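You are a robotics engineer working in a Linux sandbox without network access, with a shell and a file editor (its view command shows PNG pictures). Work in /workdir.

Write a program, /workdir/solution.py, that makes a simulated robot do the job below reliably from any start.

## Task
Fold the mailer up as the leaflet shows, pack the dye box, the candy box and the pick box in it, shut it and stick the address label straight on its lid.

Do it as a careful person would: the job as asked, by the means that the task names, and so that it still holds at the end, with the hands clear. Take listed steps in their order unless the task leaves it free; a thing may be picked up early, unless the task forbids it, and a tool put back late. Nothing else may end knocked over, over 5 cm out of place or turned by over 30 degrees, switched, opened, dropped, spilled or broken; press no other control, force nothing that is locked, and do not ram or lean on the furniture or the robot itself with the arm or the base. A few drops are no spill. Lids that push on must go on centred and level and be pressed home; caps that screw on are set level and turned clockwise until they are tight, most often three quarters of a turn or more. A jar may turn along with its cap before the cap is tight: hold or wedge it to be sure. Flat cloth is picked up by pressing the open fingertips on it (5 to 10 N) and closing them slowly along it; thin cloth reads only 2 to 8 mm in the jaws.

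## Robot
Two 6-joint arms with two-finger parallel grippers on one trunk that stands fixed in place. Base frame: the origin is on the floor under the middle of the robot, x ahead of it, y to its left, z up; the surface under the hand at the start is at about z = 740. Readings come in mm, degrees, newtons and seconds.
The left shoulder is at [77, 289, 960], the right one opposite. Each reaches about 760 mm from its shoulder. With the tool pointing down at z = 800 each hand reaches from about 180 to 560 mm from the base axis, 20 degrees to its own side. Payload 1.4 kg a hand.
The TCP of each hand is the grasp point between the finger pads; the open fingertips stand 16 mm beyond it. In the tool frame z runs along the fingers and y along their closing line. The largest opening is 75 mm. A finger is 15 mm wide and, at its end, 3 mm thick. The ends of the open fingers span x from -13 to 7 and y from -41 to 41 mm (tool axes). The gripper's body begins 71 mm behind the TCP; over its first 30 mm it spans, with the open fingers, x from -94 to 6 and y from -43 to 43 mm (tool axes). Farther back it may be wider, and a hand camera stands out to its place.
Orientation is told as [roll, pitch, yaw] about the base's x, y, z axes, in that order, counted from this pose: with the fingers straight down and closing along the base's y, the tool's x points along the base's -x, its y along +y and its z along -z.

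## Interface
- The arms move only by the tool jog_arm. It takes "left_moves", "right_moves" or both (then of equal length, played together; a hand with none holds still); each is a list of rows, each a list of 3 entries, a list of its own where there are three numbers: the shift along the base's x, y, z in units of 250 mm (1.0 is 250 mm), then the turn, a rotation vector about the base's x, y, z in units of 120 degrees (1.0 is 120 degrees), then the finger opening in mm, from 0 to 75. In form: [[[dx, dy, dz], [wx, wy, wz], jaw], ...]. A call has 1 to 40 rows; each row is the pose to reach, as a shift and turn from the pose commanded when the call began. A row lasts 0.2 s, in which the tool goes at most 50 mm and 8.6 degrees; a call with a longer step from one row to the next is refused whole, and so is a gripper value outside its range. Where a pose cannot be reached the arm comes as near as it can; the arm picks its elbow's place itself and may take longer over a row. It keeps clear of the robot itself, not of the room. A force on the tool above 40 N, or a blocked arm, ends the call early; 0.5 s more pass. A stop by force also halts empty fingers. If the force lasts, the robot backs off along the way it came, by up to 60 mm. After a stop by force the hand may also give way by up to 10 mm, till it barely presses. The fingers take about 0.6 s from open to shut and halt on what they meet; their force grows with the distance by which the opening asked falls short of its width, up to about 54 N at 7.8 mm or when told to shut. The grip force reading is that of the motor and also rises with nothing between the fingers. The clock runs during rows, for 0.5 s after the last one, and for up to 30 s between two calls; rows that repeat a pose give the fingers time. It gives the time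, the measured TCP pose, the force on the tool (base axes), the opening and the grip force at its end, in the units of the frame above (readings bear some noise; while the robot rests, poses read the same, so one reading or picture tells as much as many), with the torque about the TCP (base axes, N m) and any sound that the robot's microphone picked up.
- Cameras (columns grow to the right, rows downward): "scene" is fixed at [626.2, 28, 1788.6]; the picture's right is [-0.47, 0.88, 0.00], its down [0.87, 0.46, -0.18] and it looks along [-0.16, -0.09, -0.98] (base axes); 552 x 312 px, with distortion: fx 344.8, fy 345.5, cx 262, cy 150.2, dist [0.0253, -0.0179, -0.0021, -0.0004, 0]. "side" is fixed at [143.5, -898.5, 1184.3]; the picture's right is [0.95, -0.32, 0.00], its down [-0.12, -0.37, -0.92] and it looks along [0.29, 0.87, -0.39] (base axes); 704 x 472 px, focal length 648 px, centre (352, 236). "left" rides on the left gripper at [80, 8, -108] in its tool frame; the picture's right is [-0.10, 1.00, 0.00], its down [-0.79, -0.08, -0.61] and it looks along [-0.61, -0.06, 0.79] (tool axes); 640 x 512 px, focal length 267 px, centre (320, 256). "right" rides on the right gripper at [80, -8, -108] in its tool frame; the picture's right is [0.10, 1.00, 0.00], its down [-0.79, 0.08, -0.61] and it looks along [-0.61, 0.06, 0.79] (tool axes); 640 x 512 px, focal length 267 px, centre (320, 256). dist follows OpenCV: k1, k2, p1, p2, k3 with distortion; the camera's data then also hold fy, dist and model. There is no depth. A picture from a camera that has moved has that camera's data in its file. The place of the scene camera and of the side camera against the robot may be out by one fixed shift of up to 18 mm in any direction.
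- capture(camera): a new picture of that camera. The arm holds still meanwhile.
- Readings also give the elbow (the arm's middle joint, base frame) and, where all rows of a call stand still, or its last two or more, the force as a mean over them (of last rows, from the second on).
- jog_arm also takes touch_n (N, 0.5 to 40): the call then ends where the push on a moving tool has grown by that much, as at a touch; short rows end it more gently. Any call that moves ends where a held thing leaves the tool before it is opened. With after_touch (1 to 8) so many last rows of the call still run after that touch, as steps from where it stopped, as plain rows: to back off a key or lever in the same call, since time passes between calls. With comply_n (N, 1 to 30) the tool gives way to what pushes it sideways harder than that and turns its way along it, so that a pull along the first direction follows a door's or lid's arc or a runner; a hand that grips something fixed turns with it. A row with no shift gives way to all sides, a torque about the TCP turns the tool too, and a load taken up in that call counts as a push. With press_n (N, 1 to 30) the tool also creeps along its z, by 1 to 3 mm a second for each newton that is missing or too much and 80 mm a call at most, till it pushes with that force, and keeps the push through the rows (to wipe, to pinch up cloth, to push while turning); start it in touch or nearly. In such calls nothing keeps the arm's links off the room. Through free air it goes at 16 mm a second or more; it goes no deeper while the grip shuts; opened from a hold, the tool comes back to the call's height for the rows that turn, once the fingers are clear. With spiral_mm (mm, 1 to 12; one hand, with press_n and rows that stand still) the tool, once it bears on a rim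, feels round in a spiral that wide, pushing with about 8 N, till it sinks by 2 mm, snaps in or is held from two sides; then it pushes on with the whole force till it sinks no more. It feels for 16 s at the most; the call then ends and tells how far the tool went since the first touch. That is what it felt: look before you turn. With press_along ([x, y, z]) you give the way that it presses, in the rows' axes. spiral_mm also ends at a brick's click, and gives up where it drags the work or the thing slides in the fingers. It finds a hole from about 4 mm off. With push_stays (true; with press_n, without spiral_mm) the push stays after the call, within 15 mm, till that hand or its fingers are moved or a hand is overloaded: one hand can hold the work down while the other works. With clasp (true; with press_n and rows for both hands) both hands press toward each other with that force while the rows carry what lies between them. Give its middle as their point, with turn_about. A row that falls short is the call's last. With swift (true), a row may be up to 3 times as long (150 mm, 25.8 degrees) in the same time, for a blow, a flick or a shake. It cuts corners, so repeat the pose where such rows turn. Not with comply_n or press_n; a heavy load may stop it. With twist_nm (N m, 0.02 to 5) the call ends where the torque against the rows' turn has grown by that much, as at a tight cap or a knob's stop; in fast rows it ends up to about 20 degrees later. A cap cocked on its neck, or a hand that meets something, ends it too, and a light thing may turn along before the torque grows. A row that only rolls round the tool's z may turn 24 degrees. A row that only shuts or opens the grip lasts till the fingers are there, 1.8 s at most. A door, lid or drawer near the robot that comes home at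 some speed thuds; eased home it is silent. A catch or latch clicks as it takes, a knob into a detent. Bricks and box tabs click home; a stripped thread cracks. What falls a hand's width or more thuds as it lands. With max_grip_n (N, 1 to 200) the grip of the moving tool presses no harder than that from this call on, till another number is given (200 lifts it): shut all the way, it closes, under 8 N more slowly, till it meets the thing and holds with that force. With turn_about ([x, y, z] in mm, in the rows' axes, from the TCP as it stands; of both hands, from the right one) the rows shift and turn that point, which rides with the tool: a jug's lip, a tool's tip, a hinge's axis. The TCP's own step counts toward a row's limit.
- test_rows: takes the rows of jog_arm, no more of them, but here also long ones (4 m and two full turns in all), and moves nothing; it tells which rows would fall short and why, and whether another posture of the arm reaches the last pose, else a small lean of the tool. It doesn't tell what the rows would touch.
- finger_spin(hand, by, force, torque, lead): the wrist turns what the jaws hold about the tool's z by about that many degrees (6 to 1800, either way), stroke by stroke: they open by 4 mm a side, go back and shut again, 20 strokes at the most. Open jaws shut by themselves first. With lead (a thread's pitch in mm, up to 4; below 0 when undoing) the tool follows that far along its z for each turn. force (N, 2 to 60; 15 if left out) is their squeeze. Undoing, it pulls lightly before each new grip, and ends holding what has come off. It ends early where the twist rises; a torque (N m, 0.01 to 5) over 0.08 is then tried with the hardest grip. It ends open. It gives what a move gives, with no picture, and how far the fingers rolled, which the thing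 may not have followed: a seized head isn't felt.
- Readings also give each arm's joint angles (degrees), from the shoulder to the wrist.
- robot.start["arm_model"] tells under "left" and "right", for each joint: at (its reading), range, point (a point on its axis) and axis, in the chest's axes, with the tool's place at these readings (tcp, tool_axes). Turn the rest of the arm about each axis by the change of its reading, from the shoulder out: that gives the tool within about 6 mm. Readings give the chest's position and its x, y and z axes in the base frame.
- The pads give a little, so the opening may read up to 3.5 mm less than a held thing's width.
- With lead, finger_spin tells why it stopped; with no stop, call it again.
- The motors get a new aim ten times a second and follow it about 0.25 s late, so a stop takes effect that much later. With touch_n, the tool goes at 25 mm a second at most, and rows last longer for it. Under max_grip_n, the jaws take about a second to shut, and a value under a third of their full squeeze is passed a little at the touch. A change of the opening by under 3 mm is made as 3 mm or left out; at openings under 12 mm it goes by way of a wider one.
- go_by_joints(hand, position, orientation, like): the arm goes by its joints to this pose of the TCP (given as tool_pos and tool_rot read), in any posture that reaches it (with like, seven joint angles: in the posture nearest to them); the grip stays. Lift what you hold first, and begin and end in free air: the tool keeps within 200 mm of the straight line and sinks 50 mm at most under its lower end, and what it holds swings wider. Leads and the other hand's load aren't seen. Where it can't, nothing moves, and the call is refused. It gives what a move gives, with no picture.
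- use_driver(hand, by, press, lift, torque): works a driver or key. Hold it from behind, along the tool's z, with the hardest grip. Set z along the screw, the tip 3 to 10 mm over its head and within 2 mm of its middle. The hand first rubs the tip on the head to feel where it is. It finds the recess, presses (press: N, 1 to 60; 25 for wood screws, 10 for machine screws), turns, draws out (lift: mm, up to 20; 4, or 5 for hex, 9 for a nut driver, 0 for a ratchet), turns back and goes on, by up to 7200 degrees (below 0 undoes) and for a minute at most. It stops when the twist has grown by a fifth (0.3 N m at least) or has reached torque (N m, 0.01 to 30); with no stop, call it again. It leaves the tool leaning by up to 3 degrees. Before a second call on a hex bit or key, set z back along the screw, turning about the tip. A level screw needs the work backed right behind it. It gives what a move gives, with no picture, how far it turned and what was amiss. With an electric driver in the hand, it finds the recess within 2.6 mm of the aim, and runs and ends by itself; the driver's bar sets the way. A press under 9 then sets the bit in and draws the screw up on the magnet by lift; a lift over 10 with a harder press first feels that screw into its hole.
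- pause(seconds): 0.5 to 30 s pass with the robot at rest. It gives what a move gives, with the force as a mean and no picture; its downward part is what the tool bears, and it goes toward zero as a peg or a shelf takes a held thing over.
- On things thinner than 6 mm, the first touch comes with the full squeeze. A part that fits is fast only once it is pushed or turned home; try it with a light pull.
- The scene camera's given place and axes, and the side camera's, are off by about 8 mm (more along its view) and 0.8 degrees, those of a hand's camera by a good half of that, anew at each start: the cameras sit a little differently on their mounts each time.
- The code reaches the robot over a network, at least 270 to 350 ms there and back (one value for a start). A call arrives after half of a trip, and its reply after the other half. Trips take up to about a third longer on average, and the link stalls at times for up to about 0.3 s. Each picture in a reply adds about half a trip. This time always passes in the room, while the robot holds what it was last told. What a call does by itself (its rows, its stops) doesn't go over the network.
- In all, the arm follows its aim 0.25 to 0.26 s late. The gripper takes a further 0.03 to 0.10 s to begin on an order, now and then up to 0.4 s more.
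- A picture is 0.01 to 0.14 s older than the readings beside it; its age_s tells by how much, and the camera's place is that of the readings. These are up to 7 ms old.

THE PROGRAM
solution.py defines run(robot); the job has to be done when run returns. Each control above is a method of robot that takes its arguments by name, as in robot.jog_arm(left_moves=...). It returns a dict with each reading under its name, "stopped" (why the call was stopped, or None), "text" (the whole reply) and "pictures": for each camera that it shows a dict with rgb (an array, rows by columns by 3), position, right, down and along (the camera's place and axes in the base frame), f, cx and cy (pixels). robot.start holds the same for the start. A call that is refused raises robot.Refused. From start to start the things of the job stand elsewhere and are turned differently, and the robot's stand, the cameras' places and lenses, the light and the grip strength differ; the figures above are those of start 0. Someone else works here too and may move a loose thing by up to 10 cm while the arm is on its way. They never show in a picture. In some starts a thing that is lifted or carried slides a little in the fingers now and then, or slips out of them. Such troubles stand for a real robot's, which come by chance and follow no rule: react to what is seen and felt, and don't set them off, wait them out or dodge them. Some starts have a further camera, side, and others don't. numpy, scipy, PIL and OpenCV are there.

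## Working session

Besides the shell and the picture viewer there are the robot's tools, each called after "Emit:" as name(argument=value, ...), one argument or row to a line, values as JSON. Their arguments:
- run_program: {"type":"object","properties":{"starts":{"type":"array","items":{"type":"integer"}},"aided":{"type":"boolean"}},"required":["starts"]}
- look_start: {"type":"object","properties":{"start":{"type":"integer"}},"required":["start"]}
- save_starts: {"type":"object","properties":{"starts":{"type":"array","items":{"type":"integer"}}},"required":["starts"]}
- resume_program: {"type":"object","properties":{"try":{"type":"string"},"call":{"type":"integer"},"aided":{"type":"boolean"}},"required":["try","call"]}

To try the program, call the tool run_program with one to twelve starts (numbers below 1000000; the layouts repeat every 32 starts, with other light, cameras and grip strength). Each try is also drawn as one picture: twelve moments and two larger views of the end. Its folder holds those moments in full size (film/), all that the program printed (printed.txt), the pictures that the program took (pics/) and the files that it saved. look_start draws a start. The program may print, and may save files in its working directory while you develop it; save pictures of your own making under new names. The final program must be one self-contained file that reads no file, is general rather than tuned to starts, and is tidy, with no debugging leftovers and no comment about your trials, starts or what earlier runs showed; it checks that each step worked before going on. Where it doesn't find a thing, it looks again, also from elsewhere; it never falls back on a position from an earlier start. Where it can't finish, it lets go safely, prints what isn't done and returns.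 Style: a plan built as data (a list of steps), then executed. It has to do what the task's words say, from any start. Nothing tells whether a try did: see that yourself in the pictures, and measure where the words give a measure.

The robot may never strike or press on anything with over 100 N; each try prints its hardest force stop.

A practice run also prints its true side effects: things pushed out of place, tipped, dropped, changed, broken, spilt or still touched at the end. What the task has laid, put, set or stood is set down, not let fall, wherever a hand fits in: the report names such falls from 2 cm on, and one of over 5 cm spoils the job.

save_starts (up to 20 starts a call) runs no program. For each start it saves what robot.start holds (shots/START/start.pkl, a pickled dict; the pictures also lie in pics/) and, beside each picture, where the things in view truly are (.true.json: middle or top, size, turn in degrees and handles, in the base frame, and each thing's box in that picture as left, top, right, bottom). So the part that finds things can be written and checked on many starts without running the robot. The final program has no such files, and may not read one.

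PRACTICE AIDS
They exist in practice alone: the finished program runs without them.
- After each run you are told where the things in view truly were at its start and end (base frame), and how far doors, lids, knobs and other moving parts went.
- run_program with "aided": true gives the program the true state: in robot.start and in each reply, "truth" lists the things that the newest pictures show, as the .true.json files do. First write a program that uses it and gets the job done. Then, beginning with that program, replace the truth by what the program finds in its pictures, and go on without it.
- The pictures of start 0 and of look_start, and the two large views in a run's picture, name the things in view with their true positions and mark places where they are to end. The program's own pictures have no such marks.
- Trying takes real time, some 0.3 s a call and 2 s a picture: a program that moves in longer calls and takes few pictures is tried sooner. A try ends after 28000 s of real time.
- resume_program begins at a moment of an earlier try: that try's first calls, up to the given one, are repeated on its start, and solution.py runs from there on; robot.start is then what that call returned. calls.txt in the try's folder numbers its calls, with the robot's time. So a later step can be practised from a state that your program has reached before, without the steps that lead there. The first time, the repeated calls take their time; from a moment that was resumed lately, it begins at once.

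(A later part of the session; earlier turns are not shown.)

Emit:
run_program(
  starts=[104,107,114,118,119,120,121,122,97,103,117,100],
  aided=true,
)

```text
start 104: the program ran to its end; ended at 1615 s after 747 calls; force stops 0; side effects: none; picture: runs/138_start104/film.png
truly, at the start (base frame, mm): mailer middle [321.0, -42.0, 741.0], turned -112.0 degrees; dye box middle [275.0, 214.0, 748.0], turned 9.0 degrees; mailer inside top [325.0, -43.0, 743.0], turned -112.0 degrees; candy box middle [523.0, 136.0, 748.0], turned 75.0 degrees; pick box middle [423.0, -359.0, 748.0], turned 168.0 degrees; address label middle [535.0, -357.0, 815.0], turned -112.0 degrees; mailer left front ear middle [281.0, 110.0, 741.0], turned to -0.0 degrees (shut 90.0, open 0.0); mailer left outer wall middle [372.0, 87.0, 741.0], turned to -0.0 degrees (shut 90.0, open 0.0); mailer left wall top middle [386.0, 123.0, 741.0], turned to 0.0 degrees (shut 90.0, open 0.0); mailer left inner wall middle [400.0, 158.0, 741.0], turned to 0.0 degrees (shut 90.0, open 0.0); mailer front wall middle [234.0, -7.0, 741.0], turned to 0.0 degrees (shut 90.0, open 0.0); mailer left back ear middle [454.0, 42.0, 741.0], turned to 0.0 degrees (shut 90.0, open 0.0); fresh egg middle [340.0, 306.0, 772.0], turned -90.0 degrees; fresh egg middle [268.0, 306.0, 772.0], turned -90.0 degrees; mailer back wall middle [409.0, -76.0, 741.0], turned to -0.0 degrees (shut 90.0, open 0.0); mailer right back ear middle [361.0, -193.0, 741.0], turned to 0.0 degrees (shut 90.0, open 0.0)
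truly, at the end (base frame, mm): mailer middle [356.0, -227.0, 741.0], turned -154.0 degrees; candy box middle [357.0, -229.0, 767.0], turned -64.0 degrees; pick box middle [352.0, -232.0, 782.0], turned 114.0 degrees; address label middle [535.0, -357.0, 815.0], turned -112.0 degrees; mailer lid middle [361.0, -237.0, 846.0], turned to 52.5 degrees (shut 90.0, open 0.0); mailer right lid wing middle [271.0, -263.0, 825.0], turned to 88.5 degrees (shut 90.0, open 0.0); mailer right wall top middle [266.0, -270.0, 812.0], turned to 84.4 degrees (shut 90.0, open 0.0); fresh egg middle [340.0, 306.0, 772.0], turned -90.0 degrees; fresh egg middle [340.0, 368.0, 772.0], turned -90.0 degrees; mailer right back ear middle [280.0, -299.0, 775.0], turned to 89.5 degrees (shut 90.0, open 0.0); mailer tuck flap middle [330.0, -172.0, 862.0], turned to 70.1 degrees (shut 90.0, open 0.0); mailer back wall middle [381.0, -279.0, 777.0], turned to 91.1 degrees (shut 90.0, open 0.0); fresh egg middle [268.0, 306.0, 772.0], turned -90.0 degrees; fresh egg middle [268.0, 368.0, 772.0], turned -90.0 degrees; mailer right inner wall middle [269.0, -268.0, 778.0], turned to 95.0 degrees (shut 90.0, open 0.0); mailer right outer wall middle [263.0, -271.0, 777.0], turned to 89.6 degrees (shut 90.0, open 0.0)
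truly, parts that move: mailer left front ear turns from 90 (shut) to 0 (open) degrees: -0 at the start, -45.2 to 157.2 on the way, 89.5 at the end; mailer left outer wall turns from 90 (shut) to 0 (open) degrees: -0 at the start, -0.4 to 90.3 on the way, 89.6 at the end; mailer left wall top turns from 90 (shut) to 0 (open) degrees: 0 at the start, -0.7 to 97.9 on the way, 84.1 at the end; mailer left inner wall turns from 90 (shut) to 0 (open) degrees: 0 at the start, 0 to 110.3 on the way, 95.3 at the end; mailer front wall turns from 90 (shut) to 0 (open) degrees: 0 at the start, 0 to 152.5 on the way, 90.8 at the end; mailer left back ear turns from 90 (shut) to 0 (open) degrees: 0 at the start, 0 to 158.2 on the way, 89.5 at the end; mailer back wall turns from 90 (shut) to 0 (open) degrees: -0 at the start, -6.5 to 91.1 on the way, 91.1 at the end; mailer right back ear turns from 90 (shut) to 0 (open) degrees: 0 at the start, 0 to 158.8 on the way, 89.5 at the end
0:n51 1:n155 2:n215 3:n229 4:n247 5:n261    look 54 n 263 share 0.86 LBE 93/87
6:n281 7:n340 8:n358 9:n375 10:n382 11:n393 12:n404 13:n406 14:n424 15:n461 16:n483 17:n519 18:n542 19:n564 20:n586 21:n615    look 106 n 620 share 0.78 L -2/nan TF 90/83
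   (forced miss)
   look 107 n 639 share 0.47 L 34/20
   look 108 n 641 share 0.46 L 35/20
Could not shut the lid: the lid does not stay shut
   n 697 ['shut_lid:2384']
Could not shut the lid: the right hand does not get to where it is sent
   n 735 ['shut_lid:2383', 'shut_from_ajar:2368', 'travel:412']
FAILED 22 n 745 RuntimeError('step') []
end M 362,-221,-154 d6,6,-0 LIW=95 RLW=88 RIW=95 LOW=90 FW=91 LFE=90 LWT=84 BW=91 LBE=90 RBE=90 RWT=84 RFE=90 ROW=90 L=52 LLW=89 TF=70 real 2647

start 107: the program ran to its end; ended at 1549 s after 707 calls; force stops 0; side effects: none; picture: runs/138_start107/film.png
truly, at the start (base frame, mm): mailer middle [370.0, -152.0, 741.0], turned -73.0 degrees; dye box middle [285.0, 148.0, 748.0], turned -68.0 degrees; mailer inside top [374.0, -151.0, 743.0], turned -73.0 degrees; candy box middle [459.0, 101.0, 748.0], turned -118.0 degrees; pick box middle [292.0, -436.0, 748.0], turned 4.0 degrees; address label middle [571.0, -407.0, 815.0], turned -78.0 degrees; mailer right front ear middle [319.0, -300.0, 741.0], turned to -0.0 degrees (shut 90.0, open 0.0); mailer right wall top middle [423.0, -321.0, 741.0], turned to 0.0 degrees (shut 90.0, open 0.0); mailer right outer wall middle [411.0, -284.0, 741.0], turned to -0.0 degrees (shut 90.0, open 0.0); mailer right inner wall middle [434.0, -357.0, 741.0], turned to 0.0 degrees (shut 90.0, open 0.0); mailer left wall top middle [318.0, 17.0, 741.0], turned to 0.0 degrees (shut 90.0, open 0.0); mailer left outer wall middle [329.0, -20.0, 741.0], turned to -0.0 degrees (shut 90.0, open 0.0); mailer left inner wall middle [307.0, 53.0, 741.0], turned to 0.0 degrees (shut 90.0, open 0.0); mailer left front ear middle [244.0, -59.0, 741.0], turned to -0.0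 degrees (shut 90.0, open 0.0); mailer right back ear middle [496.0, -245.0, 741.0], turned to 0.0 degrees (shut 90.0, open 0.0); mailer front wall middle [281.0, -180.0, 741.0], turned to 0.0 degrees (shut 90.0, open 0.0)
truly, at the end (base frame, mm): mailer middle [423.0, -104.0, 741.0], turned -103.0 degrees; address label middle [423.0, -107.0, 811.0], turned -104.0 degrees; fresh egg middle [340.0, 318.0, 772.0], turned -90.0 degrees; fresh egg middle [340.0, 380.0, 772.0], turned -90.0 degrees; fresh egg middle [268.0, 318.0, 772.0], turned -90.0 degrees; fresh egg middle [268.0, 380.0, 772.0], turned -90.0 degrees; fresh egg middle [340.0, 256.0, 772.0], turned -90.0 degrees; pulp tray middle [304.0, 318.0, 749.0], turned -90.0 degrees; fresh egg middle [268.0, 256.0, 772.0], turned -90.0 degrees; mailer right wall top middle [400.0, -202.0, 812.0], turned to 80.7 degrees (shut 90.0, open 0.0); water beaker middle [382.0, 438.0, 773.0], turned -90.0 degrees; rack handle middle [257.0, 455.0, 762.0], turned -90.0 degrees; mailer right outer wall middle [399.0, -205.0, 777.0], turned to 89.7 degrees (shut 90.0, open 0.0); mailer right lid wing middle [403.0, -194.0, 783.0], turned to 89.2 degrees (shut 90.0, open 0.0); mailer right inner wall middle [401.0, -198.0, 778.0], turned to 98.6 degrees (shut 90.0, open 0.0); cooker lid middle [487.0, 328.0, 778.0], turned -88.0 degrees
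truly, parts that move: mailer right front ear turns from 90 (shut) to 0 (open) degrees: -0 at the start, -46.3 to 157.6 on the way, 89.5 at the end; mailer right wall top turns from 90 (shut) to 0 (open) degrees: 0 at the start, -0.5 to 97.6 on the way, 80.7 at the end; mailer right outer wall turns from 90 (shut) to 0 (open) degrees: -0 at the start, -0.5 to 90.3 on the way, 89.7 at the end; mailer right inner wall turns from 90 (shut) to 0 (open) degrees: 0 at the start, 0 to 110.6 on the way, 98.6 at the end; mailer left wall top turns from 90 (shut) to 0 (open) degrees: 0 at the start, -0.6 to 98 on the way, 86.7 at the end; mailer left outer wall turns from 90 (shut) to 0 (open) degrees: -0 at the start, -0.4 to 90.3 on the way, 89.6 at the end; mailer left inner wall turns from 90 (shut) to 0 (open) degrees: 0 at the start, 0 to 108.4 on the way, 92.7 at the end; mailer left front ear turns from 90 (shut) to 0 (open) degrees: -0 at the start, -46.3 to 157.1 on the way, 89.5 at the end
0:n45 1:n145 2:n163 3:n176 4:n238 5:n252    look 51 n 254 share 0.80 LBE 94/88
6:n272 7:n330 8:n348 9:n365 10:n372 11:n383 12:n394 13:n396 14:n419 15:n454 16:n476    drag_box p77 ('candy box', 0, '274,137')
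17:n521 18:n544 19:n566 20:n588 21:n617 22:n641 23:n651 24:n670    look 109 n 672 share 0.46 
   find_label_over p111 (([2.3, 1.1], 1.5), 'true', (([2.9, 0.7], -1.0), 811.0))
25:n705
end M 423,-104,-104 d0,0,-1 RFE=90 RWT=81 ROW=90 RIW=99 LOW=90 LWT=87 LBE=90 LIW=93 LFE=90 BW=91 FW=89 LLW=89 L=91 RBE=90 TF=89 RLW=89 real 2540

start 114: the program ran to its end; ended at 1481 s after 716 calls; force stops 0; side effects: none; picture: runs/138_start114/film.png
truly, at the start (base frame, mm): mailer middle [354.0, -52.0, 741.0], turned -74.0 degrees; dye box middle [370.0, 246.0, 748.0], turned -12.0 degrees; mailer inside top [357.0, -51.0, 743.0], turned -74.0 degrees; candy box middle [491.0, 242.0, 748.0], turned -127.0 degrees; pick box middle [468.0, -352.0, 748.0], turned 160.0 degrees; address label middle [573.0, -320.0, 815.0], turned -86.0 degrees; mailer left front ear middle [230.0, 43.0, 741.0], turned to -0.0 degrees (shut 90.0, open 0.0); mailer left outer wall middle [315.0, 81.0, 741.0], turned to -0.0 degrees (shut 90.0, open 0.0); mailer left wall top middle [305.0, 118.0, 741.0], turned to 0.0 degrees (shut 90.0, open 0.0); mailer left inner wall middle [294.0, 154.0, 741.0], turned to 0.0 degrees (shut 90.0, open 0.0); mailer left back ear middle [408.0, 95.0, 741.0], turned to 0.0 degrees (shut 90.0, open 0.0); mailer front wall middle [263.0, -78.0, 741.0], turned to 0.0 degrees (shut 90.0, open 0.0); mailer back wall middle [444.0, -27.0, 741.0], turned to -0.0 degrees (shut 90.0, open 0.0); mailer left lid wing middle [500.0, 112.0, 741.0], turned to 0.0 degrees (shut 90.0, open 0.0); mailer right front ear middle [299.0, -199.0, 741.0], turned to -0.0 degrees (shut 90.0, open 0.0); mailer lid middle [533.0, -1.0, 741.0], turned to -0.0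 degrees (shut 90.0, open 0.0)
truly, at the end (base frame, mm): address label middle [394.0, -31.0, 811.0], turned -85.0 degrees; fresh egg middle [318.0, 406.0, 772.0], turned -90.0 degrees; fresh egg middle [390.0, 406.0, 772.0], turned -90.0 degrees; fresh egg middle [318.0, 468.0, 772.0], turned -90.0 degrees; fresh egg middle [390.0, 468.0, 772.0], turned -90.0 degrees; pulp tray middle [354.0, 468.0, 749.0], turned -90.0 degrees; mailer right wall top middle [389.0, -135.0, 812.0], turned to 82.4 degrees (shut 90.0, open 0.0); fresh egg middle [318.0, 530.0, 772.0], turned -90.0 degrees; fresh egg middle [390.0, 530.0, 772.0], turned -90.0 degrees; mailer right outer wall middle [388.0, -138.0, 777.0], turned to 89.7 degrees (shut 90.0, open 0.0); mailer right inner wall middle [389.0, -131.0, 778.0], turned to 97.0 degrees (shut 90.0, open 0.0); mailer right lid wing middle [390.0, -127.0, 783.0], turned to 89.2 degrees (shut 90.0, open 0.0); cooker lid middle [537.0, 478.0, 778.0], turned -88.0 degrees; rack handle middle [307.0, 605.0, 762.0], turned -90.0 degrees; water beaker middle [432.0, 588.0, 773.0], turned -90.0 degrees; mailer left wall top middle [396.0, 66.0, 812.0], turned to 82.4 degrees (shut 90.0, open 0.0)
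truly, parts that move: mailer left front ear turns from 90 (shut) to 0 (open) degrees: -0 at the start, -45.6 to 157.1 on the way, 89.5 at the end; mailer left outer wall turns from 90 (shut) to 0 (open) degrees: -0 at the start, -0.8 to 89.9 on the way, 89.7 at the end; mailer left wall top turns from 90 (shut) to 0 (open) degrees: 0 at the start, -0.2 to 98 on the way, 82.4 at the end; mailer left inner wall turns from 90 (shut) to 0 (open) degrees: 0 at the start, 0 to 107.7 on the way, 97 at the end; mailer left back ear turns from 90 (shut) to 0 (open) degrees: 0 at the start, 0 to 159.2 on the way, 89.5 at the end; mailer front wall turns from 90 (shut) to 0 (open) degrees: 0 at the start, 0 to 152.6 on the way, 89.3 at the end; mailer back wall turns from 90 (shut) to 0 (open) degrees: -0 at the start, -7.5 to 91.1 on the way, 91 at the end; mailer left lid wing turns from 90 (shut) to 0 (open) degrees: 0 at the start, 0 to 159.5 on the way, 89.2 at the end
0:n51 1:n176 2:n195 3:n209 4:n271 5:n285 6:n306 7:n364 8:n383 9:n400 10:n407 11:n418 12:n429 13:n431 14:n455 15:n486 16:n508 17:n530 18:n553 19:n575 20:n597 21:n628    look 105 n 633 share 0.77 L -2/nan TF 89/83
22:n652 23:n662 24:n681    find_label_over p112 (([-5.1, 3.3], 6.0), 'true', (([-3.1, 1.9], 7.0), 811.0))
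25:n714
end M 390,-38,-92 d-2,-4,-0 LLW=89 LIW=97 LBE=90 LWT=82 LOW=90 RIW=97 RWT=82 ROW=90 RBE=90 RFE=90 BW=91 LFE=90 FW=89 L=91 TF=89 RLW=89 real 2602

start 118: the program ran to its end; ended at 1401 s after 661 calls; force stops 0; side effects: none; picture: runs/138_start118/film.png
truly, at the start (base frame, mm): mailer middle [423.0, -106.0, 741.0], turned -106.0 degrees; dye box middle [630.0, 135.0, 748.0], turned 164.0 degrees; mailer inside top [427.0, -107.0, 743.0], turned -106.0 degrees; candy box middle [529.0, 224.0, 748.0], turned 15.0 degrees; pick box middle [443.0, -392.0, 748.0], turned -120.0 degrees; address label middle [698.0, -410.0, 815.0], turned -89.0 degrees; fresh egg middle [368.0, 430.0, 772.0], turned -90.0 degrees; fresh egg middle [368.0, 368.0, 772.0], turned -90.0 degrees; mailer right front ear middle [300.0, -202.0, 741.0], turned to -0.0 degrees (shut 90.0, open 0.0); rack handle middle [357.0, 505.0, 762.0], turned -90.0 degrees; mailer right outer wall middle [386.0, -239.0, 741.0], turned to -0.0 degrees (shut 90.0, open 0.0); fresh egg middle [368.0, 306.0, 772.0], turned -90.0 degrees; mailer right wall top middle [375.0, -276.0, 741.0], turned to 0.0 degrees (shut 90.0, open 0.0); fresh egg middle [440.0, 430.0, 772.0], turned -90.0 degrees; mailer right inner wall middle [365.0, -312.0, 741.0], turned to 0.0 degrees (shut 90.0, open 0.0); pulp tray middle [404.0, 368.0, 749.0], turned -90.0 degrees
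truly, at the end (base frame, mm): address label middle [421.0, -103.0, 811.0], turned -100.0 degrees; fresh egg middle [368.0, 368.0, 772.0], turned -90.0 degrees; fresh egg middle [368.0, 306.0, 772.0], turned -90.0 degrees; fresh egg middle [368.0, 430.0, 772.0], turned -90.0 degrees; mailer right wall top middle [401.0, -197.0, 812.0], turned to 80.6 degrees (shut 90.0, open 0.0); fresh egg middle [440.0, 368.0, 772.0], turned -90.0 degrees; fresh egg middle [440.0, 306.0, 772.0], turned -90.0 degrees; pulp tray middle [404.0, 368.0, 749.0], turned -90.0 degrees; fresh egg middle [440.0, 430.0, 772.0], turned -90.0 degrees; mailer right outer wall middle [401.0, -200.0, 777.0], turned to 89.7 degrees (shut 90.0, open 0.0); mailer right lid wing middle [404.0, -190.0, 783.0], turned to 89.2 degrees (shut 90.0, open 0.0); mailer right inner wall middle [402.0, -193.0, 778.0], turned to 98.7 degrees (shut 90.0, open 0.0); rack handle middle [357.0, 505.0, 762.0], turned -90.0 degrees; water beaker middle [482.0, 488.0, 773.0], turned -90.0 degrees; mailer lid middle [421.0, -99.0, 809.0], turned to 91.3 degrees (shut 90.0, open 0.0); mailer front wall middle [363.0, -87.0, 776.0], turned to 89.3 degrees (shut 90.0, open 0.0)
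truly, parts that move: mailer right front ear turns from 90 (shut) to 0 (open) degrees: -0 at the start, -45.2 to 157.2 on the way, 89.5 at the end; mailer right outer wall turns from 90 (shut) to 0 (open) degrees: -0 at the start, -0.1 to 90.3 on the way, 89.7 at the end; mailer right wall top turns from 90 (shut) to 0 (open) degrees: 0 at the start, -1 to 97.5 on the way, 80.6 at the end; mailer right inner wall turns from 90 (shut) to 0 (open) degrees: 0 at the start, 0 to 109.9 on the way, 98.7 at the end; mailer front wall turns from 90 (shut) to 0 (open) degrees: 0 at the start, -0.1 to 152.5 on the way, 89.3 at the end; mailer right back ear turns from 90 (shut) to 0 (open) degrees: 0 at the start, 0 to 157.3 on the way, 89.5 at the end; mailer left outer wall turns from 90 (shut) to 0 (open) degrees: -0 at the start, -0.8 to 90.3 on the way, 89.7 at the end; mailer left front ear turns from 90 (shut) to 0 (open) degrees: -0 at the start, -45.2 to 157.5 on the way, 89.5 at the end
0:n43 1:n143 2:n162 3:n176 4:n238 5:n252 6:n273 7:n317 8:n335 9:n352 10:n359 11:n370 12:n381 13:n383 14:n397 15:n433 16:n455 17:n477 18:n500 19:n522 20:n544 21:n573 22:n597 23:n607 24:n626    find_label_over p105 (([2.0, 2.5], 1.5), 'true', (([3.9, 0.8], 1.0), 811.0))
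25:n659
end M 428,-102,-102 d7,-3,-1 RFE=90 ROW=90 RWT=81 RIW=99 FW=89 RBE=90 LOW=90 LFE=90 LWT=83 LBE=90 BW=91 LIW=97 LLW=90 L=91 RLW=89 TF=88 real 2241

start 119: the program ran to its end; ended at 1216 s after 571 calls; force stops 0; side effects: none; picture: runs/138_start119/film.png
truly, at the start (base frame, mm): mailer middle [373.0, -153.0, 741.0], turned -113.0 degrees; dye box middle [385.0, 154.0, 748.0], turned 4.0 degrees; mailer inside top [377.0, -155.0, 743.0], turned -113.0 degrees; candy box middle [627.0, 125.0, 748.0], turned -72.0 degrees; pick box middle [483.0, -460.0, 748.0], turned -81.0 degrees; address label middle [632.0, -425.0, 815.0], turned -118.0 degrees; mailer right wall top middle [304.0, -316.0, 741.0], turned to 0.0 degrees (shut 90.0, open 0.0); mailer right outer wall middle [319.0, -281.0, 741.0], turned to -0.0 degrees (shut 90.0, open 0.0); mailer right inner wall middle [289.0, -351.0, 741.0], turned to 0.0 degrees (shut 90.0, open 0.0); fresh egg middle [318.0, 380.0, 772.0], turned -90.0 degrees; mailer right back ear middle [409.0, -306.0, 741.0], turned to 0.0 degrees (shut 90.0, open 0.0); mailer right front ear middle [238.0, -233.0, 741.0], turned to -0.0 degrees (shut 90.0, open 0.0); rack handle middle [307.0, 455.0, 762.0], turned -90.0 degrees; fresh egg middle [318.0, 318.0, 772.0], turned -90.0 degrees; fresh egg middle [390.0, 380.0, 772.0], turned -90.0 degrees; fresh egg middle [390.0, 318.0, 772.0], turned -90.0 degrees
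truly, at the end (base frame, mm): mailer middle [411.0, -112.0, 741.0], turned -95.0 degrees; dye box middle [406.0, -110.0, 751.0], turned -5.0 degrees; mailer inside top [415.0, -113.0, 743.0], turned -95.0 degrees; candy box middle [406.0, -111.0, 767.0], turned -5.0 degrees; pick box middle [407.0, -113.0, 782.0], turned -7.0 degrees; address label middle [632.0, -425.0, 815.0], turned -118.0 degrees; fresh egg middle [318.0, 318.0, 772.0], turned -90.0 degrees; fresh egg middle [318.0, 380.0, 772.0], turned -90.0 degrees; mailer right lid wing middle [458.0, -235.0, 869.0], turned to 0.5 degrees (shut 90.0, open 0.0); fresh egg middle [390.0, 318.0, 772.0], turned -90.0 degrees; fresh egg middle [390.0, 380.0, 772.0], turned -90.0 degrees; fresh egg middle [318.0, 256.0, 772.0], turned -90.0 degrees; mailer right wall top middle [402.0, -212.0, 812.0], turned to 81.1 degrees (shut 90.0, open 0.0); fresh egg middle [390.0, 256.0, 772.0], turned -90.0 degrees; pulp tray middle [354.0, 318.0, 749.0], turned -90.0 degrees; rack handle middle [307.0, 455.0, 762.0], turned -90.0 degrees
truly, parts that move: mailer right wall top turns from 90 (shut) to 0 (open) degrees: 0 at the start, -0.4 to 97.6 on the way, 81.1 at the end; mailer right outer wall turns from 90 (shut) to 0 (open) degrees: -0 at the start, -0.8 to 90.3 on the way, 89.7 at the end; mailer right inner wall turns from 90 (shut) to 0 (open) degrees: 0 at the start, 0 to 110.6 on the way, 98.3 at the end; mailer right back ear turns from 90 (shut) to 0 (open) degrees: 0 at the start, 0 to 159.3 on the way, 89.5 at the end; mailer right front ear turns from 90 (shut) to 0 (open) degrees: -0 at the start, -46.8 to 157.2 on the way, 89.5 at the end; mailer right lid wing turns from 90 (shut) to 0 (open) degrees: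 0 at the start, 0 to 0.9 on the way, 0.5 at the end; mailer left front ear turns from 90 (shut) to 0 (open) degrees: -0 at the start, -46.8 to 157.3 on the way, 89.5 at the end; mailer left outer wall turns from 90 (shut) to 0 (open) degrees: -0 at the start, -1.1 to 90.1 on the way, 89.7 at the end
0:n45    drag_box p24 ('candy box', 0, '555,146')
1:n142 2:n161 3:n175 4:n238 5:n253 6:n275 7:n319 8:n337 9:n354 10:n361 11:n372 12:n383 13:n385 14:n400 15:n431    drag_box p69 ('dye box', 0, '670,67')
   drag_box p70 ('dye box', 1, '665,85')
16:n483 17:n505 18:n528 Could not fold the right wing: a pose is out of reach
   n 538 ['fold_wing:2290', 'travel:403', 'command:365']
Could not fold the right wing: a pose is out of reach
   n 558 ['fold_wing:2290', 'travel:403', 'command:365']
FAILED 19 n 569 RuntimeError('step') []
end M 416,-111,-95 d5,1,-0 RWT=81 ROW=90 RIW=98 RBE=90 RFE=90 LFE=90 LOW=90 LWT=83 FW=90 LIW=97 LBE=90 BW=90 real 1867

start 120: the program ran to its end; ended at 1913 s after 865 calls; force stops 0; side effects: none; picture: runs/138_start120/film.png
truly, at the start (base frame, mm): mailer middle [379.0, -37.0, 741.0], turned -121.0 degrees; dye box middle [259.0, 203.0, 748.0], turned 169.0 degrees; mailer inside top [383.0, -39.0, 743.0], turned -121.0 degrees; candy box middle [372.0, 237.0, 748.0], turned -92.0 degrees; pick box middle [290.0, -337.0, 748.0], turned -31.0 degrees; address label middle [485.0, -357.0, 815.0], turned -103.0 degrees; mailer left front ear middle [365.0, 119.0, 741.0], turned to -0.0 degrees (shut 90.0, open 0.0); mailer front wall middle [299.0, 12.0, 741.0], turned to 0.0 degrees (shut 90.0, open 0.0); mailer left outer wall middle [451.0, 82.0, 741.0], turned to -0.0 degrees (shut 90.0, open 0.0); mailer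 right outer wall middle [308.0, -155.0, 741.0], turned to -0.0 degrees (shut 90.0, open 0.0); mailer right wall top middle [289.0, -188.0, 741.0], turned to 0.0 degrees (shut 90.0, open 0.0); mailer left wall top middle [470.0, 115.0, 741.0], turned to 0.0 degrees (shut 90.0, open 0.0); mailer right front ear middle [235.0, -97.0, 741.0], turned to -0.0 degrees (shut 90.0, open 0.0); mailer right inner wall middle [269.0, -221.0, 741.0], turned to 0.0 degrees (shut 90.0, open 0.0); mailer right back ear middle [394.0, -193.0, 741.0], turned to 0.0 degrees (shut 90.0, open 0.0); mailer left inner wall middle [490.0, 147.0, 741.0], turned to 0.0 degrees (shut 90.0, open 0.0)
truly, at the end (base frame, mm): mailer middle [338.0, 51.0, 741.0], turned -143.0 degrees; pick box middle [340.0, 45.0, 782.0], turned -52.0 degrees; address label middle [485.0, -357.0, 815.0], turned -103.0 degrees; fresh egg middle [340.0, 356.0, 772.0], turned -90.0 degrees; fresh egg middle [268.0, 356.0, 772.0], turned -90.0 degrees; fresh egg middle [340.0, 418.0, 772.0], turned -90.0 degrees; fresh egg middle [268.0, 418.0, 772.0], turned -90.0 degrees; pulp tray middle [304.0, 418.0, 749.0], turned -90.0 degrees; fresh egg middle [340.0, 480.0, 772.0], turned -90.0 degrees; fresh egg middle [268.0, 480.0, 772.0], turned -90.0 degrees; cooker lid middle [487.0, 428.0, 778.0], turned -88.0 degrees; label feeder middle [520.0, -365.0, 777.0], turned -103.0 degrees; mailer tuck flap middle [298.0, 104.0, 852.0], turned to 64.8 degrees (shut 90.0, open 0.0); water beaker middle [382.0, 538.0, 773.0], turned -90.0 degrees; mailer left lid wing middle [409.0, 111.0, 818.0], turned to 88.6 degrees (shut 90.0, open 0.0); mailer left wall top middle [418.0, 112.0, 812.0], turned to 84.0 degrees (shut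 90.0, open 0.0)
truly, parts that move: mailer left front ear turns from 90 (shut) to 0 (open) degrees: -0 at the start, -45 to 157 on the way, 89.5 at the end; mailer front wall turns from 90 (shut) to 0 (open) degrees: 0 at the start, 0 to 152.5 on the way, 90.8 at the end; mailer left outer wall turns from 90 (shut) to 0 (open) degrees: -0 at the start, -1.6 to 89.9 on the way, 89.6 at the end; mailer right outer wall turns from 90 (shut) to 0 (open) degrees: -0 at the start, -0.2 to 90.4 on the way, 89.7 at the end; mailer right wall top turns from 90 (shut) to 0 (open) degrees: 0 at the start, -1.1 to 83.7 on the way, 78.5 at the end; mailer left wall top turns from 90 (shut) to 0 (open) degrees: 0 at the start, -0.6 to 98 on the way, 84 at the end; mailer right front ear turns from 90 (shut) to 0 (open) degrees: -0 at the start, -45 to 157.2 on the way, 89.5 at the end; mailer right inner wall turns from 90 (shut) to 0 (open) degrees: 0 at the start, 0 to 112.5 on the way, 100.8 at the end
0:n47 1:n151 2:n210 3:n224 4:n242 5:n255 6:n277 7:n321 8:n339 9:n356 10:n363 11:n374 12:n385 13:n387 While rolling the right wall: its tabs do not click
While rolling the right wall: its tabs do not click
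14:n517 15:n554    look 76 n 567 share 0.52 
16:n576    look 82 n 589 share 0.53 
17:n598 18:n621 19:n643 20:n665 21:n694    look 102 n 699 share 0.82 L -2/nan TF 89/82
   (forced miss)
   look 103 n 714 share 0.42 L 48/47
   look 104 n 716 share 0.54 L 48/47
   look 106 n 733 share 0.42 L 52/52
   look 107 n 735 share 0.54 L 52/52
   look 109 n 752 share 0.49 L 54/53
Could not shut the lid: the lid does not stay shut
   n 770 ['shut_lid:2384']
Could not shut the lid: the lid does not stay shut
   n 852 ['shut_lid:2384']
FAILED 22 n 863 RuntimeError('step') []
end M 323,46,-135 d-15,-5,8 ROW=90 RWT=78 RFE=90 LIW=95 RIW=101 RBE=90 RLW=89 LOW=90 LFE=90 FW=91 LWT=84 LBE=90 BW=91 LLW=89 L=60 TF=65 real 3100

start 121: the program ran to its end; ended at 579 s after 303 calls; force stops 2, the hardest at 45 N; side effects: none; picture: runs/138_start121/film.png
truly, at the start (base frame, mm): mailer middle [381.0, -57.0, 741.0], turned -88.0 degrees; dye box middle [292.0, 290.0, 748.0], turned 80.0 degrees; mailer inside top [385.0, -57.0, 743.0], turned -88.0 degrees; candy box middle [541.0, 200.0, 748.0], turned 72.0 degrees; pick box middle [265.0, -307.0, 748.0], turned 70.0 degrees; address label middle [562.0, -318.0, 815.0], turned -86.0 degrees; mailer left wall top middle [375.0, 120.0, 741.0], turned to 0.0 degrees (shut 90.0, open 0.0); mailer left front ear middle [284.0, 67.0, 741.0], turned to -0.0 degrees (shut 90.0, open 0.0); mailer left inner wall middle [374.0, 158.0, 741.0], turned to 0.0 degrees (shut 90.0, open 0.0); mailer right front ear middle [292.0, -186.0, 741.0], turned to -0.0 degrees (shut 90.0, open 0.0); mailer left outer wall middle [376.0, 82.0, 741.0], turned to -0.0 degrees (shut 90.0, open 0.0); mailer front wall middle [287.0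, -60.0, 741.0], turned to 0.0 degrees (shut 90.0, open 0.0); mailer right outer wall middle [385.0, -195.0, 741.0], turned to -0.0 degrees (shut 90.0, open 0.0); mailer right wall top middle [386.0, -234.0, 741.0], turned to 0.0 degrees (shut 90.0, open 0.0); mailer right inner wall middle [387.0, -271.0, 741.0], turned to 0.0 degrees (shut 90.0, open 0.0); mailer left back ear middle [469.0, 72.0, 741.0], turned to 0.0 degrees (shut 90.0, open 0.0)
truly, at the end (base frame, mm): mailer middle [372.0, -47.0, 742.0], turned -89.0 degrees; dye box middle [292.0, 290.0, 748.0], turned 80.0 degrees; mailer inside top [376.0, -47.0, 743.0], turned -89.0 degrees; candy box middle [541.0, 200.0, 748.0], turned 72.0 degrees; pick box middle [260.0, -347.0, 748.0], turned -90.0 degrees; address label middle [562.0, -318.0, 815.0], turned -86.0 degrees; fresh egg middle [340.0, 406.0, 772.0], turned -90.0 degrees; fresh egg middle [268.0, 406.0, 772.0], turned -90.0 degrees; fresh egg middle [340.0, 468.0, 772.0], turned -90.0 degrees; mailer right inner wall middle [374.0, -260.0, 753.0], turned to 18.4 degrees (shut 90.0, open 0.0); fresh egg middle [268.0, 468.0, 772.0], turned -90.0 degrees; pulp tray middle [304.0, 468.0, 749.0], turned -90.0 degrees; mailer right wall top middle [374.0, -224.0, 742.0], turned to -0.6 degrees (shut 90.0, open 0.0); fresh egg middle [340.0, 530.0, 772.0], turned -90.0 degrees; mailer right outer wall middle [374.0, -186.0, 742.0], turned to 0.3 degrees (shut 90.0, open 0.0); fresh egg middle [268.0, 530.0, 772.0], turned -90.0 degrees
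truly, parts that move: mailer left wall top turns from 90 (shut) to 0 (open) degrees: 0 at the start, -0.5 to 3.2 on the way, -0.3 at the end; mailer left front ear turns from 90 (shut) to 0 (open) degrees: -0 at the start, -0 to 0.3 on the way, 0.3 at the end; mailer left inner wall turns from 90 (shut) to 0 (open) degrees: 0 at the start, 0 to 43.4 on the way, 17.2 at the end; mailer right front ear turns from 90 (shut) to 0 (open) degrees: -0 at the start, -1.8 to 0.1 on the way, 0.1 at the end; mailer left outer wall turns from 90 (shut) to 0 (open) degrees: -0 at the start, -0.1 to 1 on the way, 0.3 at the end; mailer front wall turns from 90 (shut) to 0 (open) degrees: 0 at the start, 0 to 60.9 on the way, 11.2 at the end; mailer right outer wall turns from 90 (shut) to 0 (open) degrees: -0 at the start, -0.1 to 4.9 on the way, 0.3 at the end; mailer right wall top turns from 90 (shut) to 0 (open) degrees: 0 at the start, -0.7 to 2.3 on the way, -0.6 at the end
0:n47 1:n67 2:n151 3:n165 4:n227 5:n253 Could not crease the front wall: the left hand was stopped: stopped in row 26 (right hand): the force on the tool passed its limit at 45 N (the readings are from after the stop); the commanded pose is now the measured one
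   n 266 ['crease_front_wall:1704', 'go:382', 'follow:431']
Could not crease the front wall: the left hand was stopped: stopped in row 29 (right hand): the force on the tool passed its limit at 42 N (the readings are from after the stop); the commanded pose is now the measured one
   n 290 ['crease_front_wall:1704', 'go:382', 'follow:431']
FAILED 6 n 301 RuntimeError('step') []
end M 383,-55,-90 d11,-8,-1 LIW=17 FW=61 RIW=18 RBE=86 LBE=88 BW=-8 real 978

start 122: the program ran to its end; ended at 1477 s after 695 calls; force stops 1, the hardest at 48 N; side effects: none; picture: runs/138_start122/film.png
truly, at the start (base frame, mm): mailer middle [371.0, -60.0, 741.0], turned -111.0 degrees; dye box middle [516.0, 242.0, 748.0], turned -37.0 degrees; mailer inside top [375.0, -61.0, 743.0], turned -111.0 degrees; candy box middle [326.0, 183.0, 748.0], turned 8.0 degrees; pick box middle [283.0, -394.0, 748.0], turned 111.0 degrees; address label middle [616.0, -345.0, 815.0], turned -111.0 degrees; mailer left front ear middle [328.0, 91.0, 741.0], turned to -0.0 degrees (shut 90.0, open 0.0); mailer right wall top middle [309.0, -226.0, 741.0], turned to 0.0 degrees (shut 90.0, open 0.0); mailer right inner wall middle [295.0, -261.0, 741.0], turned to 0.0 degrees (shut 90.0, open 0.0); mailer right outer wall middle [322.0, -190.0, 741.0], turned to -0.0 degrees (shut 90.0, open 0.0); mailer right back ear middle [413.0, -211.0, 741.0], turned to 0.0 degrees (shut 90.0, open 0.0); mailer left outer wall middle [419.0, 70.0, 741.0], turned to -0.0 degrees (shut 90.0, open 0.0); mailer left wall top middle [433.0, 105.0, 741.0], turned to 0.0 degrees (shut 90.0, open 0.0); mailer front wall middle [283.0, -27.0, 741.0], turned to 0.0 degrees (shut 90.0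, open 0.0); mailer left inner wall middle [446.0, 141.0, 741.0], turned to 0.0 degrees (shut 90.0, open 0.0); mailer right lid wing middle [504.0, -236.0, 741.0], turned to 0.0 degrees (shut 90.0, open 0.0)
truly, at the end (base frame, mm): address label middle [427.0, -96.0, 811.0], turned -97.0 degrees; fresh egg middle [318.0, 356.0, 772.0], turned -90.0 degrees; fresh egg middle [390.0, 356.0, 772.0], turned -90.0 degrees; fresh egg middle [318.0, 418.0, 772.0], turned -90.0 degrees; fresh egg middle [390.0, 418.0, 772.0], turned -90.0 degrees; mailer right wall top middle [407.0, -194.0, 812.0], turned to 80.2 degrees (shut 90.0, open 0.0); pulp tray middle [354.0, 418.0, 749.0], turned -90.0 degrees; fresh egg middle [318.0, 480.0, 772.0], turned -90.0 degrees; fresh egg middle [390.0, 480.0, 772.0], turned -90.0 degrees; mailer right outer wall middle [406.0, -197.0, 777.0], turned to 89.7 degrees (shut 90.0, open 0.0); mailer right lid wing middle [410.0, -186.0, 783.0], turned to 89.2 degrees (shut 90.0, open 0.0); mailer right inner wall middle [408.0, -190.0, 778.0], turned to 99.2 degrees (shut 90.0, open 0.0); rack handle middle [307.0, 555.0, 762.0], turned -90.0 degrees; cooker lid middle [537.0, 428.0, 778.0], turned -88.0 degrees; water beaker middle [432.0, 538.0, 773.0], turned -90.0 degrees; mailer lid middle [428.0, -96.0, 809.0], turned to 91.2 degrees (shut 90.0, open 0.0)
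truly, parts that move: mailer left front ear turns from 90 (shut) to 0 (open) degrees: -0 at the start, -43.7 to 157.3 on the way, 89.5 at the end; mailer right wall top turns from 90 (shut) to 0 (open) degrees: 0 at the start, -1.4 to 97.7 on the way, 80.2 at the end; mailer right inner wall turns from 90 (shut) to 0 (open) degrees: 0 at the start, 0 to 110 on the way, 99.2 at the end; mailer right outer wall turns from 90 (shut) to 0 (open) degrees: -0 at the start, -0.1 to 90 on the way, 89.7 at the end; mailer right back ear turns from 90 (shut) to 0 (open) degrees: 0 at the start, 0 to 159.5 on the way, 89.5 at the end; mailer left outer wall turns from 90 (shut) to 0 (open) degrees: -0 at the start, -0.4 to 90 on the way, 89.6 at the end; mailer left wall top turns from 90 (shut) to 0 (open) degrees: 0 at the start, -0.4 to 98.7 on the way, 83.1 at the end; mailer front wall turns from 90 (shut) to 0 (open) degrees: 0 at the start, 0 to 152.1 on the way, 89.3 at the end
0:n47 Could not lay the blank out: the right hand was stopped: stopped in row 1 (right hand): the force on the tool passed its limit at 48 N (the readings are from after the stop); the commanded pose is now the measured one
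   n 55 ['lay_out:1656', 'park_boxes:2131', 'park_box:2102']
1:n170 2:n244 3:n257 4:n275 5:n289 6:n310 7:n354 8:n372 9:n389 10:n396 11:n407 12:n418 13:n420 14:n434 15:n467 16:n489 17:n511 18:n534 19:n556 20:n578 21:n607    look 104 n 612 share 0.79 L -2/nan TF 88/82
22:n631 23:n641 24:n660    find_label_over p111 (([-3.0, 4.5], 7.5), 'true', (([0.0, 0.0], 5.0), 811.0))
25:n693
end M 422,-96,-102 d-5,0,-0 RWT=80 RIW=99 ROW=90 RBE=90 RLW=89 LOW=90 LFE=90 FW=89 LWT=83 LBE=90 BW=91 LIW=96 RFE=90 LLW=89 L=91 TF=88 real 2548

start 97: the program ran to its end; ended at 1269 s after 606 calls; force stops 0; side effects: none; picture: runs/138_start97/film.png
truly, at the start (base frame, mm): mailer middle [521.0, -17.0, 741.0], turned 122.0 degrees; dye box middle [288.0, 94.0, 748.0], turned 103.0 degrees; mailer inside top [517.0, -19.0, 743.0], turned 122.0 degrees; candy box middle [382.0, 253.0, 748.0], turned -131.0 degrees; pick box middle [309.0, -342.0, 748.0], turned 108.0 degrees; address label middle [439.0, -350.0, 815.0], turned -115.0 degrees; fresh egg middle [268.0, 418.0, 772.0], turned -90.0 degrees; fresh egg middle [268.0, 480.0, 772.0], turned -90.0 degrees; fresh egg middle [340.0, 418.0, 772.0], turned -90.0 degrees; fresh egg middle [268.0, 356.0, 772.0], turned -90.0 degrees; fresh egg middle [340.0, 480.0, 772.0], turned -90.0 degrees; fresh egg middle [340.0, 356.0, 772.0], turned -90.0 degrees; pulp tray middle [304.0, 418.0, 749.0], turned -90.0 degrees; rack handle middle [257.0, 555.0, 762.0], turned -90.0 degrees; mailer left lid wing middle [426.0, -216.0, 741.0], turned to 0.0 degrees (shut 90.0, open 0.0); mailer tuck flap middle [288.0, -164.0, 741.0], turned to -0.0 degrees (shut 90.0, open 0.0)
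truly, at the end (base frame, mm): mailer middle [411.0, -32.0, 741.0], turned -90.0 degrees; dye box middle [412.0, -29.0, 751.0], turned -179.0 degrees; mailer inside top [415.0, -32.0, 743.0], turned -90.0 degrees; candy box middle [406.0, -28.0, 767.0], turned -176.0 degrees; pick box middle [244.0, -410.0, 748.0], turned 105.0 degrees; address label middle [439.0, -350.0, 815.0], turned -115.0 degrees; fresh egg middle [340.0, 357.0, 772.0], turned -90.0 degrees; fresh egg middle [268.0, 356.0, 772.0], turned -90.0 degrees; fresh egg middle [340.0, 418.0, 772.0], turned -90.0 degrees; fresh egg middle [268.0, 418.0, 772.0], turned -90.0 degrees; label feeder middle [471.0, -365.0, 777.0], turned -115.0 degrees; pulp tray middle [304.0, 418.0, 749.0], turned -90.0 degrees; fresh egg middle [340.0, 480.0, 772.0], turned -90.0 degrees; mailer right lid wing middle [472.0, -150.0, 869.0], turned to 0.8 degrees (shut 90.0, open 0.0); fresh egg middle [268.0, 480.0, 772.0], turned -90.0 degrees; mailer right wall top middle [412.0, -132.0, 812.0], turned to 80.4 degrees (shut 90.0, open 0.0)
truly, parts that move: mailer left lid wing turns from 90 (shut) to 0 (open) degrees: 0 at the start, 0 to 0.8 on the way, 0.6 at the end; mailer tuck flap turns from 90 (shut) to 0 (open) degrees: -0 at the start, -0 to 0.1 on the way, 0.1 at the end; mailer lid turns from 90 (shut) to 0 (open) degrees: -0 at the start, -0.1 to 0.3 on the way, 0.3 at the end; mailer right inner wall turns from 90 (shut) to 0 (open) degrees: 0 at the start, 0 to 106.7 on the way, 98.9 at the end; mailer right wall top turns from 90 (shut) to 0 (open) degrees: 0 at the start, -0.5 to 97.1 on the way, 80.4 at the end; mailer left back ear turns from 90 (shut) to 0 (open) degrees: 0 at the start, 0 to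 158.3 on the way, 89.5 at the end; mailer right back ear turns from 90 (shut) to 0 (open) degrees: 0 at the start, 0 to 159.2 on the way, 89.5 at the end; mailer right outer wall turns from 90 (shut) to 0 (open) degrees: -0 at the start, -1 to 90.3 on the way, 89.7 at the end
0:n47    look 28 n 81 share 0.89 RBE -5/0
   look 29 n 83 share 0.88 RBE -5/0
1:n150 2:n168 3:n181 4:n243 5:n257    look 52 n 259 share 0.86 LBE 93/87
6:n278 7:n326    look 60 n 341 share 0.80 FW 87/86 RFE 93/88
8:n343 9:n361 10:n368 11:n379 12:n390 13:n392 14:n408 15:n442 16:n464    drag_box p77 ('candy box', 0, '265,254')
17:n495 Could not pack the pick box: the pick box cannot be set aside
   n 549 ['pack_box:2197', 'park_box:2105']
Could not pack the pick box: the pick box cannot be set aside
   n 594 ['pack_box:2197', 'park_box:2105']
FAILED 18 n 604 RuntimeError('step') []
end M 402,-32,-90 d-9,-0,0 RIW=99 RWT=80 LBE=90 RBE=90 ROW=90 BW=89 RFE=90 FW=89 LOW=90 LWT=82 LFE=90 LIW=97 real 2029

start 103: the program ran to its end; ended at 1520 s after 705 calls; force stops 0; side effects: none; picture: runs/138_start103/film.png
truly, at the start (base frame, mm): mailer middle [313.0, -97.0, 741.0], turned -90.0 degrees; dye box middle [461.0, 221.0, 748.0], turned 178.0 degrees; mailer inside top [317.0, -97.0, 743.0], turned -90.0 degrees; candy box middle [470.0, 99.0, 748.0], turned -94.0 degrees; pick box middle [462.0, -398.0, 748.0], turned -116.0 degrees; address label middle [569.0, -409.0, 815.0], turned -86.0 degrees; fresh egg middle [268.0, 431.0, 772.0], turned -90.0 degrees; fresh egg middle [268.0, 369.0, 772.0], turned -90.0 degrees; fresh egg middle [340.0, 431.0, 772.0], turned -90.0 degrees; fresh egg middle [340.0, 369.0, 772.0], turned -90.0 degrees; fresh egg middle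 [268.0, 307.0, 772.0], turned -90.0 degrees; pulp tray middle [304.0, 369.0, 749.0], turned -90.0 degrees; fresh egg middle [340.0, 307.0, 772.0], turned -90.0 degrees; rack handle middle [257.0, 506.0, 762.0], turned -90.0 degrees; water beaker middle [382.0, 488.0, 773.0], turned -90.0 degrees; cooker lid middle [487.0, 378.0, 778.0], turned -88.0 degrees
truly, at the end (base frame, mm): address label middle [398.0, -84.0, 811.0], turned -115.0 degrees; fresh egg middle [340.0, 307.0, 772.0], turned -90.0 degrees; fresh egg middle [340.0, 369.0, 772.0], turned -90.0 degrees; fresh egg middle [268.0, 307.0, 772.0], turned -90.0 degrees; fresh egg middle [268.0, 369.0, 772.0], turned -90.0 degrees; fresh egg middle [340.0, 431.0, 772.0], turned -90.0 degrees; pulp tray middle [304.0, 369.0, 749.0], turned -90.0 degrees; mailer right wall top middle [376.0, -186.0, 812.0], turned to 82.0 degrees (shut 90.0, open 0.0); fresh egg middle [268.0, 431.0, 772.0], turned -90.0 degrees; cooker lid middle [487.0, 378.0, 778.0], turned -88.0 degrees; mailer right outer wall middle [375.0, -190.0, 777.0], turned to 89.7 degrees (shut 90.0, open 0.0); water beaker middle [382.0, 488.0, 773.0], turned -90.0 degrees; mailer right lid wing middle [380.0, -179.0, 783.0], turned to 89.2 degrees (shut 90.0, open 0.0); mailer right inner wall middle [377.0, -183.0, 778.0], turned to 97.4 degrees (shut 90.0, open 0.0); rack handle middle [257.0, 506.0, 762.0], turned -90.0 degrees; mailer lid middle [403.0, -90.0, 809.0], turned to 91.2 degrees (shut 90.0, open 0.0)
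truly, parts that move: mailer left inner wall turns from 90 (shut) to 0 (open) degrees: 0 at the start, 0 to 137.5 on the way, 97.3 at the end; mailer right inner wall turns from 90 (shut) to 0 (open) degrees: 0 at the start, 0 to 109.7 on the way, 97.4 at the end; mailer right wall top turns from 90 (shut) to 0 (open) degrees: 0 at the start, -0.9 to 97.5 on the way, 82 at the end; mailer right outer wall turns from 90 (shut) to 0 (open) degrees: -0 at the start, -0.1 to 90 on the way, 89.7 at the end; mailer right back ear turns from 90 (shut) to 0 (open) degrees: 0 at the start, 0 to 159.6 on the way, 89.5 at the end; mailer right lid wing turns from 90 (shut) to 0 (open) degrees: 0 at the start, 0 to 159.8 on the way, 89.2 at the end; mailer left outer wall turns from 90 (shut) to 0 (open) degrees: -0 at the start, -0.4 to 90.4 on the way, 89.7 at the end; mailer left back ear turns from 90 (shut) to 0 (open) degrees: 0 at the start, 0 to 159.8 on the way, 89.5 at the end
0:n47 1:n157 2:n176 3:n189 4:n250 5:n277 6:n299 7:n343 8:n361 9:n378 10:n385 11:n396 12:n407 13:n409 14:n423 15:n461 16:n483 17:n519 18:n542 19:n564 20:n586    look 100 n 596 share 0.54 L 2/-0 TF -1/nan
21:n617    look 105 n 622 share 0.83 L -0/nan TF 88/82
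22:n641 23:n651 24:n670    find_label_over p112 (([-5.2, -5.6], -9.0), 'true', (([-4.4, -6.5], -9.0), 811.0))
25:n703
end M 396,-84,-105 d-7,6,1 LIW=97 RBE=90 RLW=89 RIW=97 RWT=82 ROW=90 LOW=90 LBE=90 LWT=82 BW=91 LFE=90 FW=89 LLW=90 L=91 RFE=90 TF=89 real 2624

start 117: the program ran to its end; ended at 1583 s after 741 calls; force stops 0; side effects: none; picture: runs/138_start117/film.png
truly, at the start (base frame, mm): mailer middle [451.0, -50.0, 741.0], turned -105.0 degrees; dye box middle [407.0, 215.0, 748.0], turned -179.0 degrees; mailer inside top [455.0, -51.0, 743.0], turned -105.0 degrees; candy box middle [524.0, 254.0, 748.0], turned -17.0 degrees; pick box middle [507.0, -326.0, 748.0], turned 22.0 degrees; address label middle [652.0, -317.0, 815.0], turned -74.0 degrees; mailer left front ear middle [393.0, 96.0, 741.0], turned to -0.0 degrees (shut 90.0, open 0.0); mailer front wall middle [360.0, -26.0, 741.0], turned to 0.0 degrees (shut 90.0, open 0.0); mailer left outer wall middle [486.0, 84.0, 741.0], turned to -0.0 degrees (shut 90.0, open 0.0); mailer left wall top middle [496.0, 121.0, 741.0], turned to 0.0 degrees (shut 90.0, open 0.0); mailer left inner wall middle [505.0, 157.0, 741.0], turned to 0.0 degrees (shut 90.0, open 0.0); mailer right front ear middle [329.0, -149.0, 741.0], turned to -0.0 degrees (shut 90.0, open 0.0); mailer left back ear middle [572.0, 48.0, 741.0], turned to 0.0 degrees (shut 90.0, open 0.0); mailer back wall middle [542.0, -74.0, 741.0], turned to -0.0 degrees (shut 90.0, open 0.0); mailer right outer wall middle [415.0, -184.0, 741.0], turned to -0.0 degrees (shut 90.0, open 0.0); fresh egg middle [418.0, 406.0, 772.0], turned -90.0 degrees
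truly, at the end (base frame, mm): address label middle [408.0, -50.0, 811.0], turned -90.0 degrees; fresh egg middle [418.0, 406.0, 772.0], turned -90.0 degrees; fresh egg middle [418.0, 468.0, 772.0], turned -90.0 degrees; fresh egg middle [490.0, 406.0, 772.0], turned -90.0 degrees; mailer right wall top middle [412.0, -142.0, 812.0], turned to 80.7 degrees (shut 90.0, open 0.0); pulp tray middle [454.0, 468.0, 749.0], turned -90.0 degrees; fresh egg middle [490.0, 468.0, 772.0], turned -90.0 degrees; mailer right outer wall middle [412.0, -145.0, 777.0], turned to 89.7 degrees (shut 90.0, open 0.0); fresh egg middle [418.0, 530.0, 772.0], turned -90.0 degrees; mailer right inner wall middle [412.0, -138.0, 778.0], turned to 98.6 degrees (shut 90.0, open 0.0); mailer right lid wing middle [413.0, -134.0, 783.0], turned to 89.2 degrees (shut 90.0, open 0.0); fresh egg middle [490.0, 530.0, 772.0], turned -90.0 degrees; mailer left wall top middle [409.0, 58.0, 812.0], turned to 81.3 degrees (shut 90.0, open 0.0); mailer left outer wall middle [409.0, 62.0, 777.0], turned to 89.7 degrees (shut 90.0, open 0.0); mailer left inner wall middle [409.0, 55.0, 778.0], turned to 98.0 degrees (shut 90.0, open 0.0); mailer lid middle [411.0, -42.0, 809.0], turned to 91.2 degrees (shut 90.0, open 0.0)
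truly, parts that move: mailer left front ear turns from 90 (shut) to 0 (open) degrees: -0 at the start, -45.7 to 156.9 on the way, 89.5 at the end; mailer front wall turns from 90 (shut) to 0 (open) degrees: 0 at the start, 0 to 152.7 on the way, 89.3 at the end; mailer left outer wall turns from 90 (shut) to 0 (open) degrees: -0 at the start, -1.1 to 90 on the way, 89.7 at the end; mailer left wall top turns from 90 (shut) to 0 (open) degrees: 0 at the start, -0.3 to 97.7 on the way, 81.3 at the end; mailer left inner wall turns from 90 (shut) to 0 (open) degrees: 0 at the start, 0 to 109.5 on the way, 98 at the end; mailer right front ear turns from 90 (shut) to 0 (open) degrees: -0 at the start, -45.7 to 156.9 on the way, 89.5 at the end; mailer left back ear turns from 90 (shut) to 0 (open) degrees: 0 at the start, 0 to 159.6 on the way, 89.5 at the end; mailer back wall turns from 90 (shut) to 0 (open) degrees: -0 at the start, -8 to 91.1 on the way, 91.1 at the end
0:n47 1:n126 2:n146 3:n160 4:n223 5:n250 6:n273 7:n318 8:n337 9:n354 10:n361 11:n372 12:n383 13:n385 14:n399 15:n429    look 71 n 444 share 0.40 
   look 71 n 444 share 0.40 
   look 72 n 451 share 0.48 
   look 73 n 453 share 0.51 
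16:n455    look 75 n 457 share 0.51 
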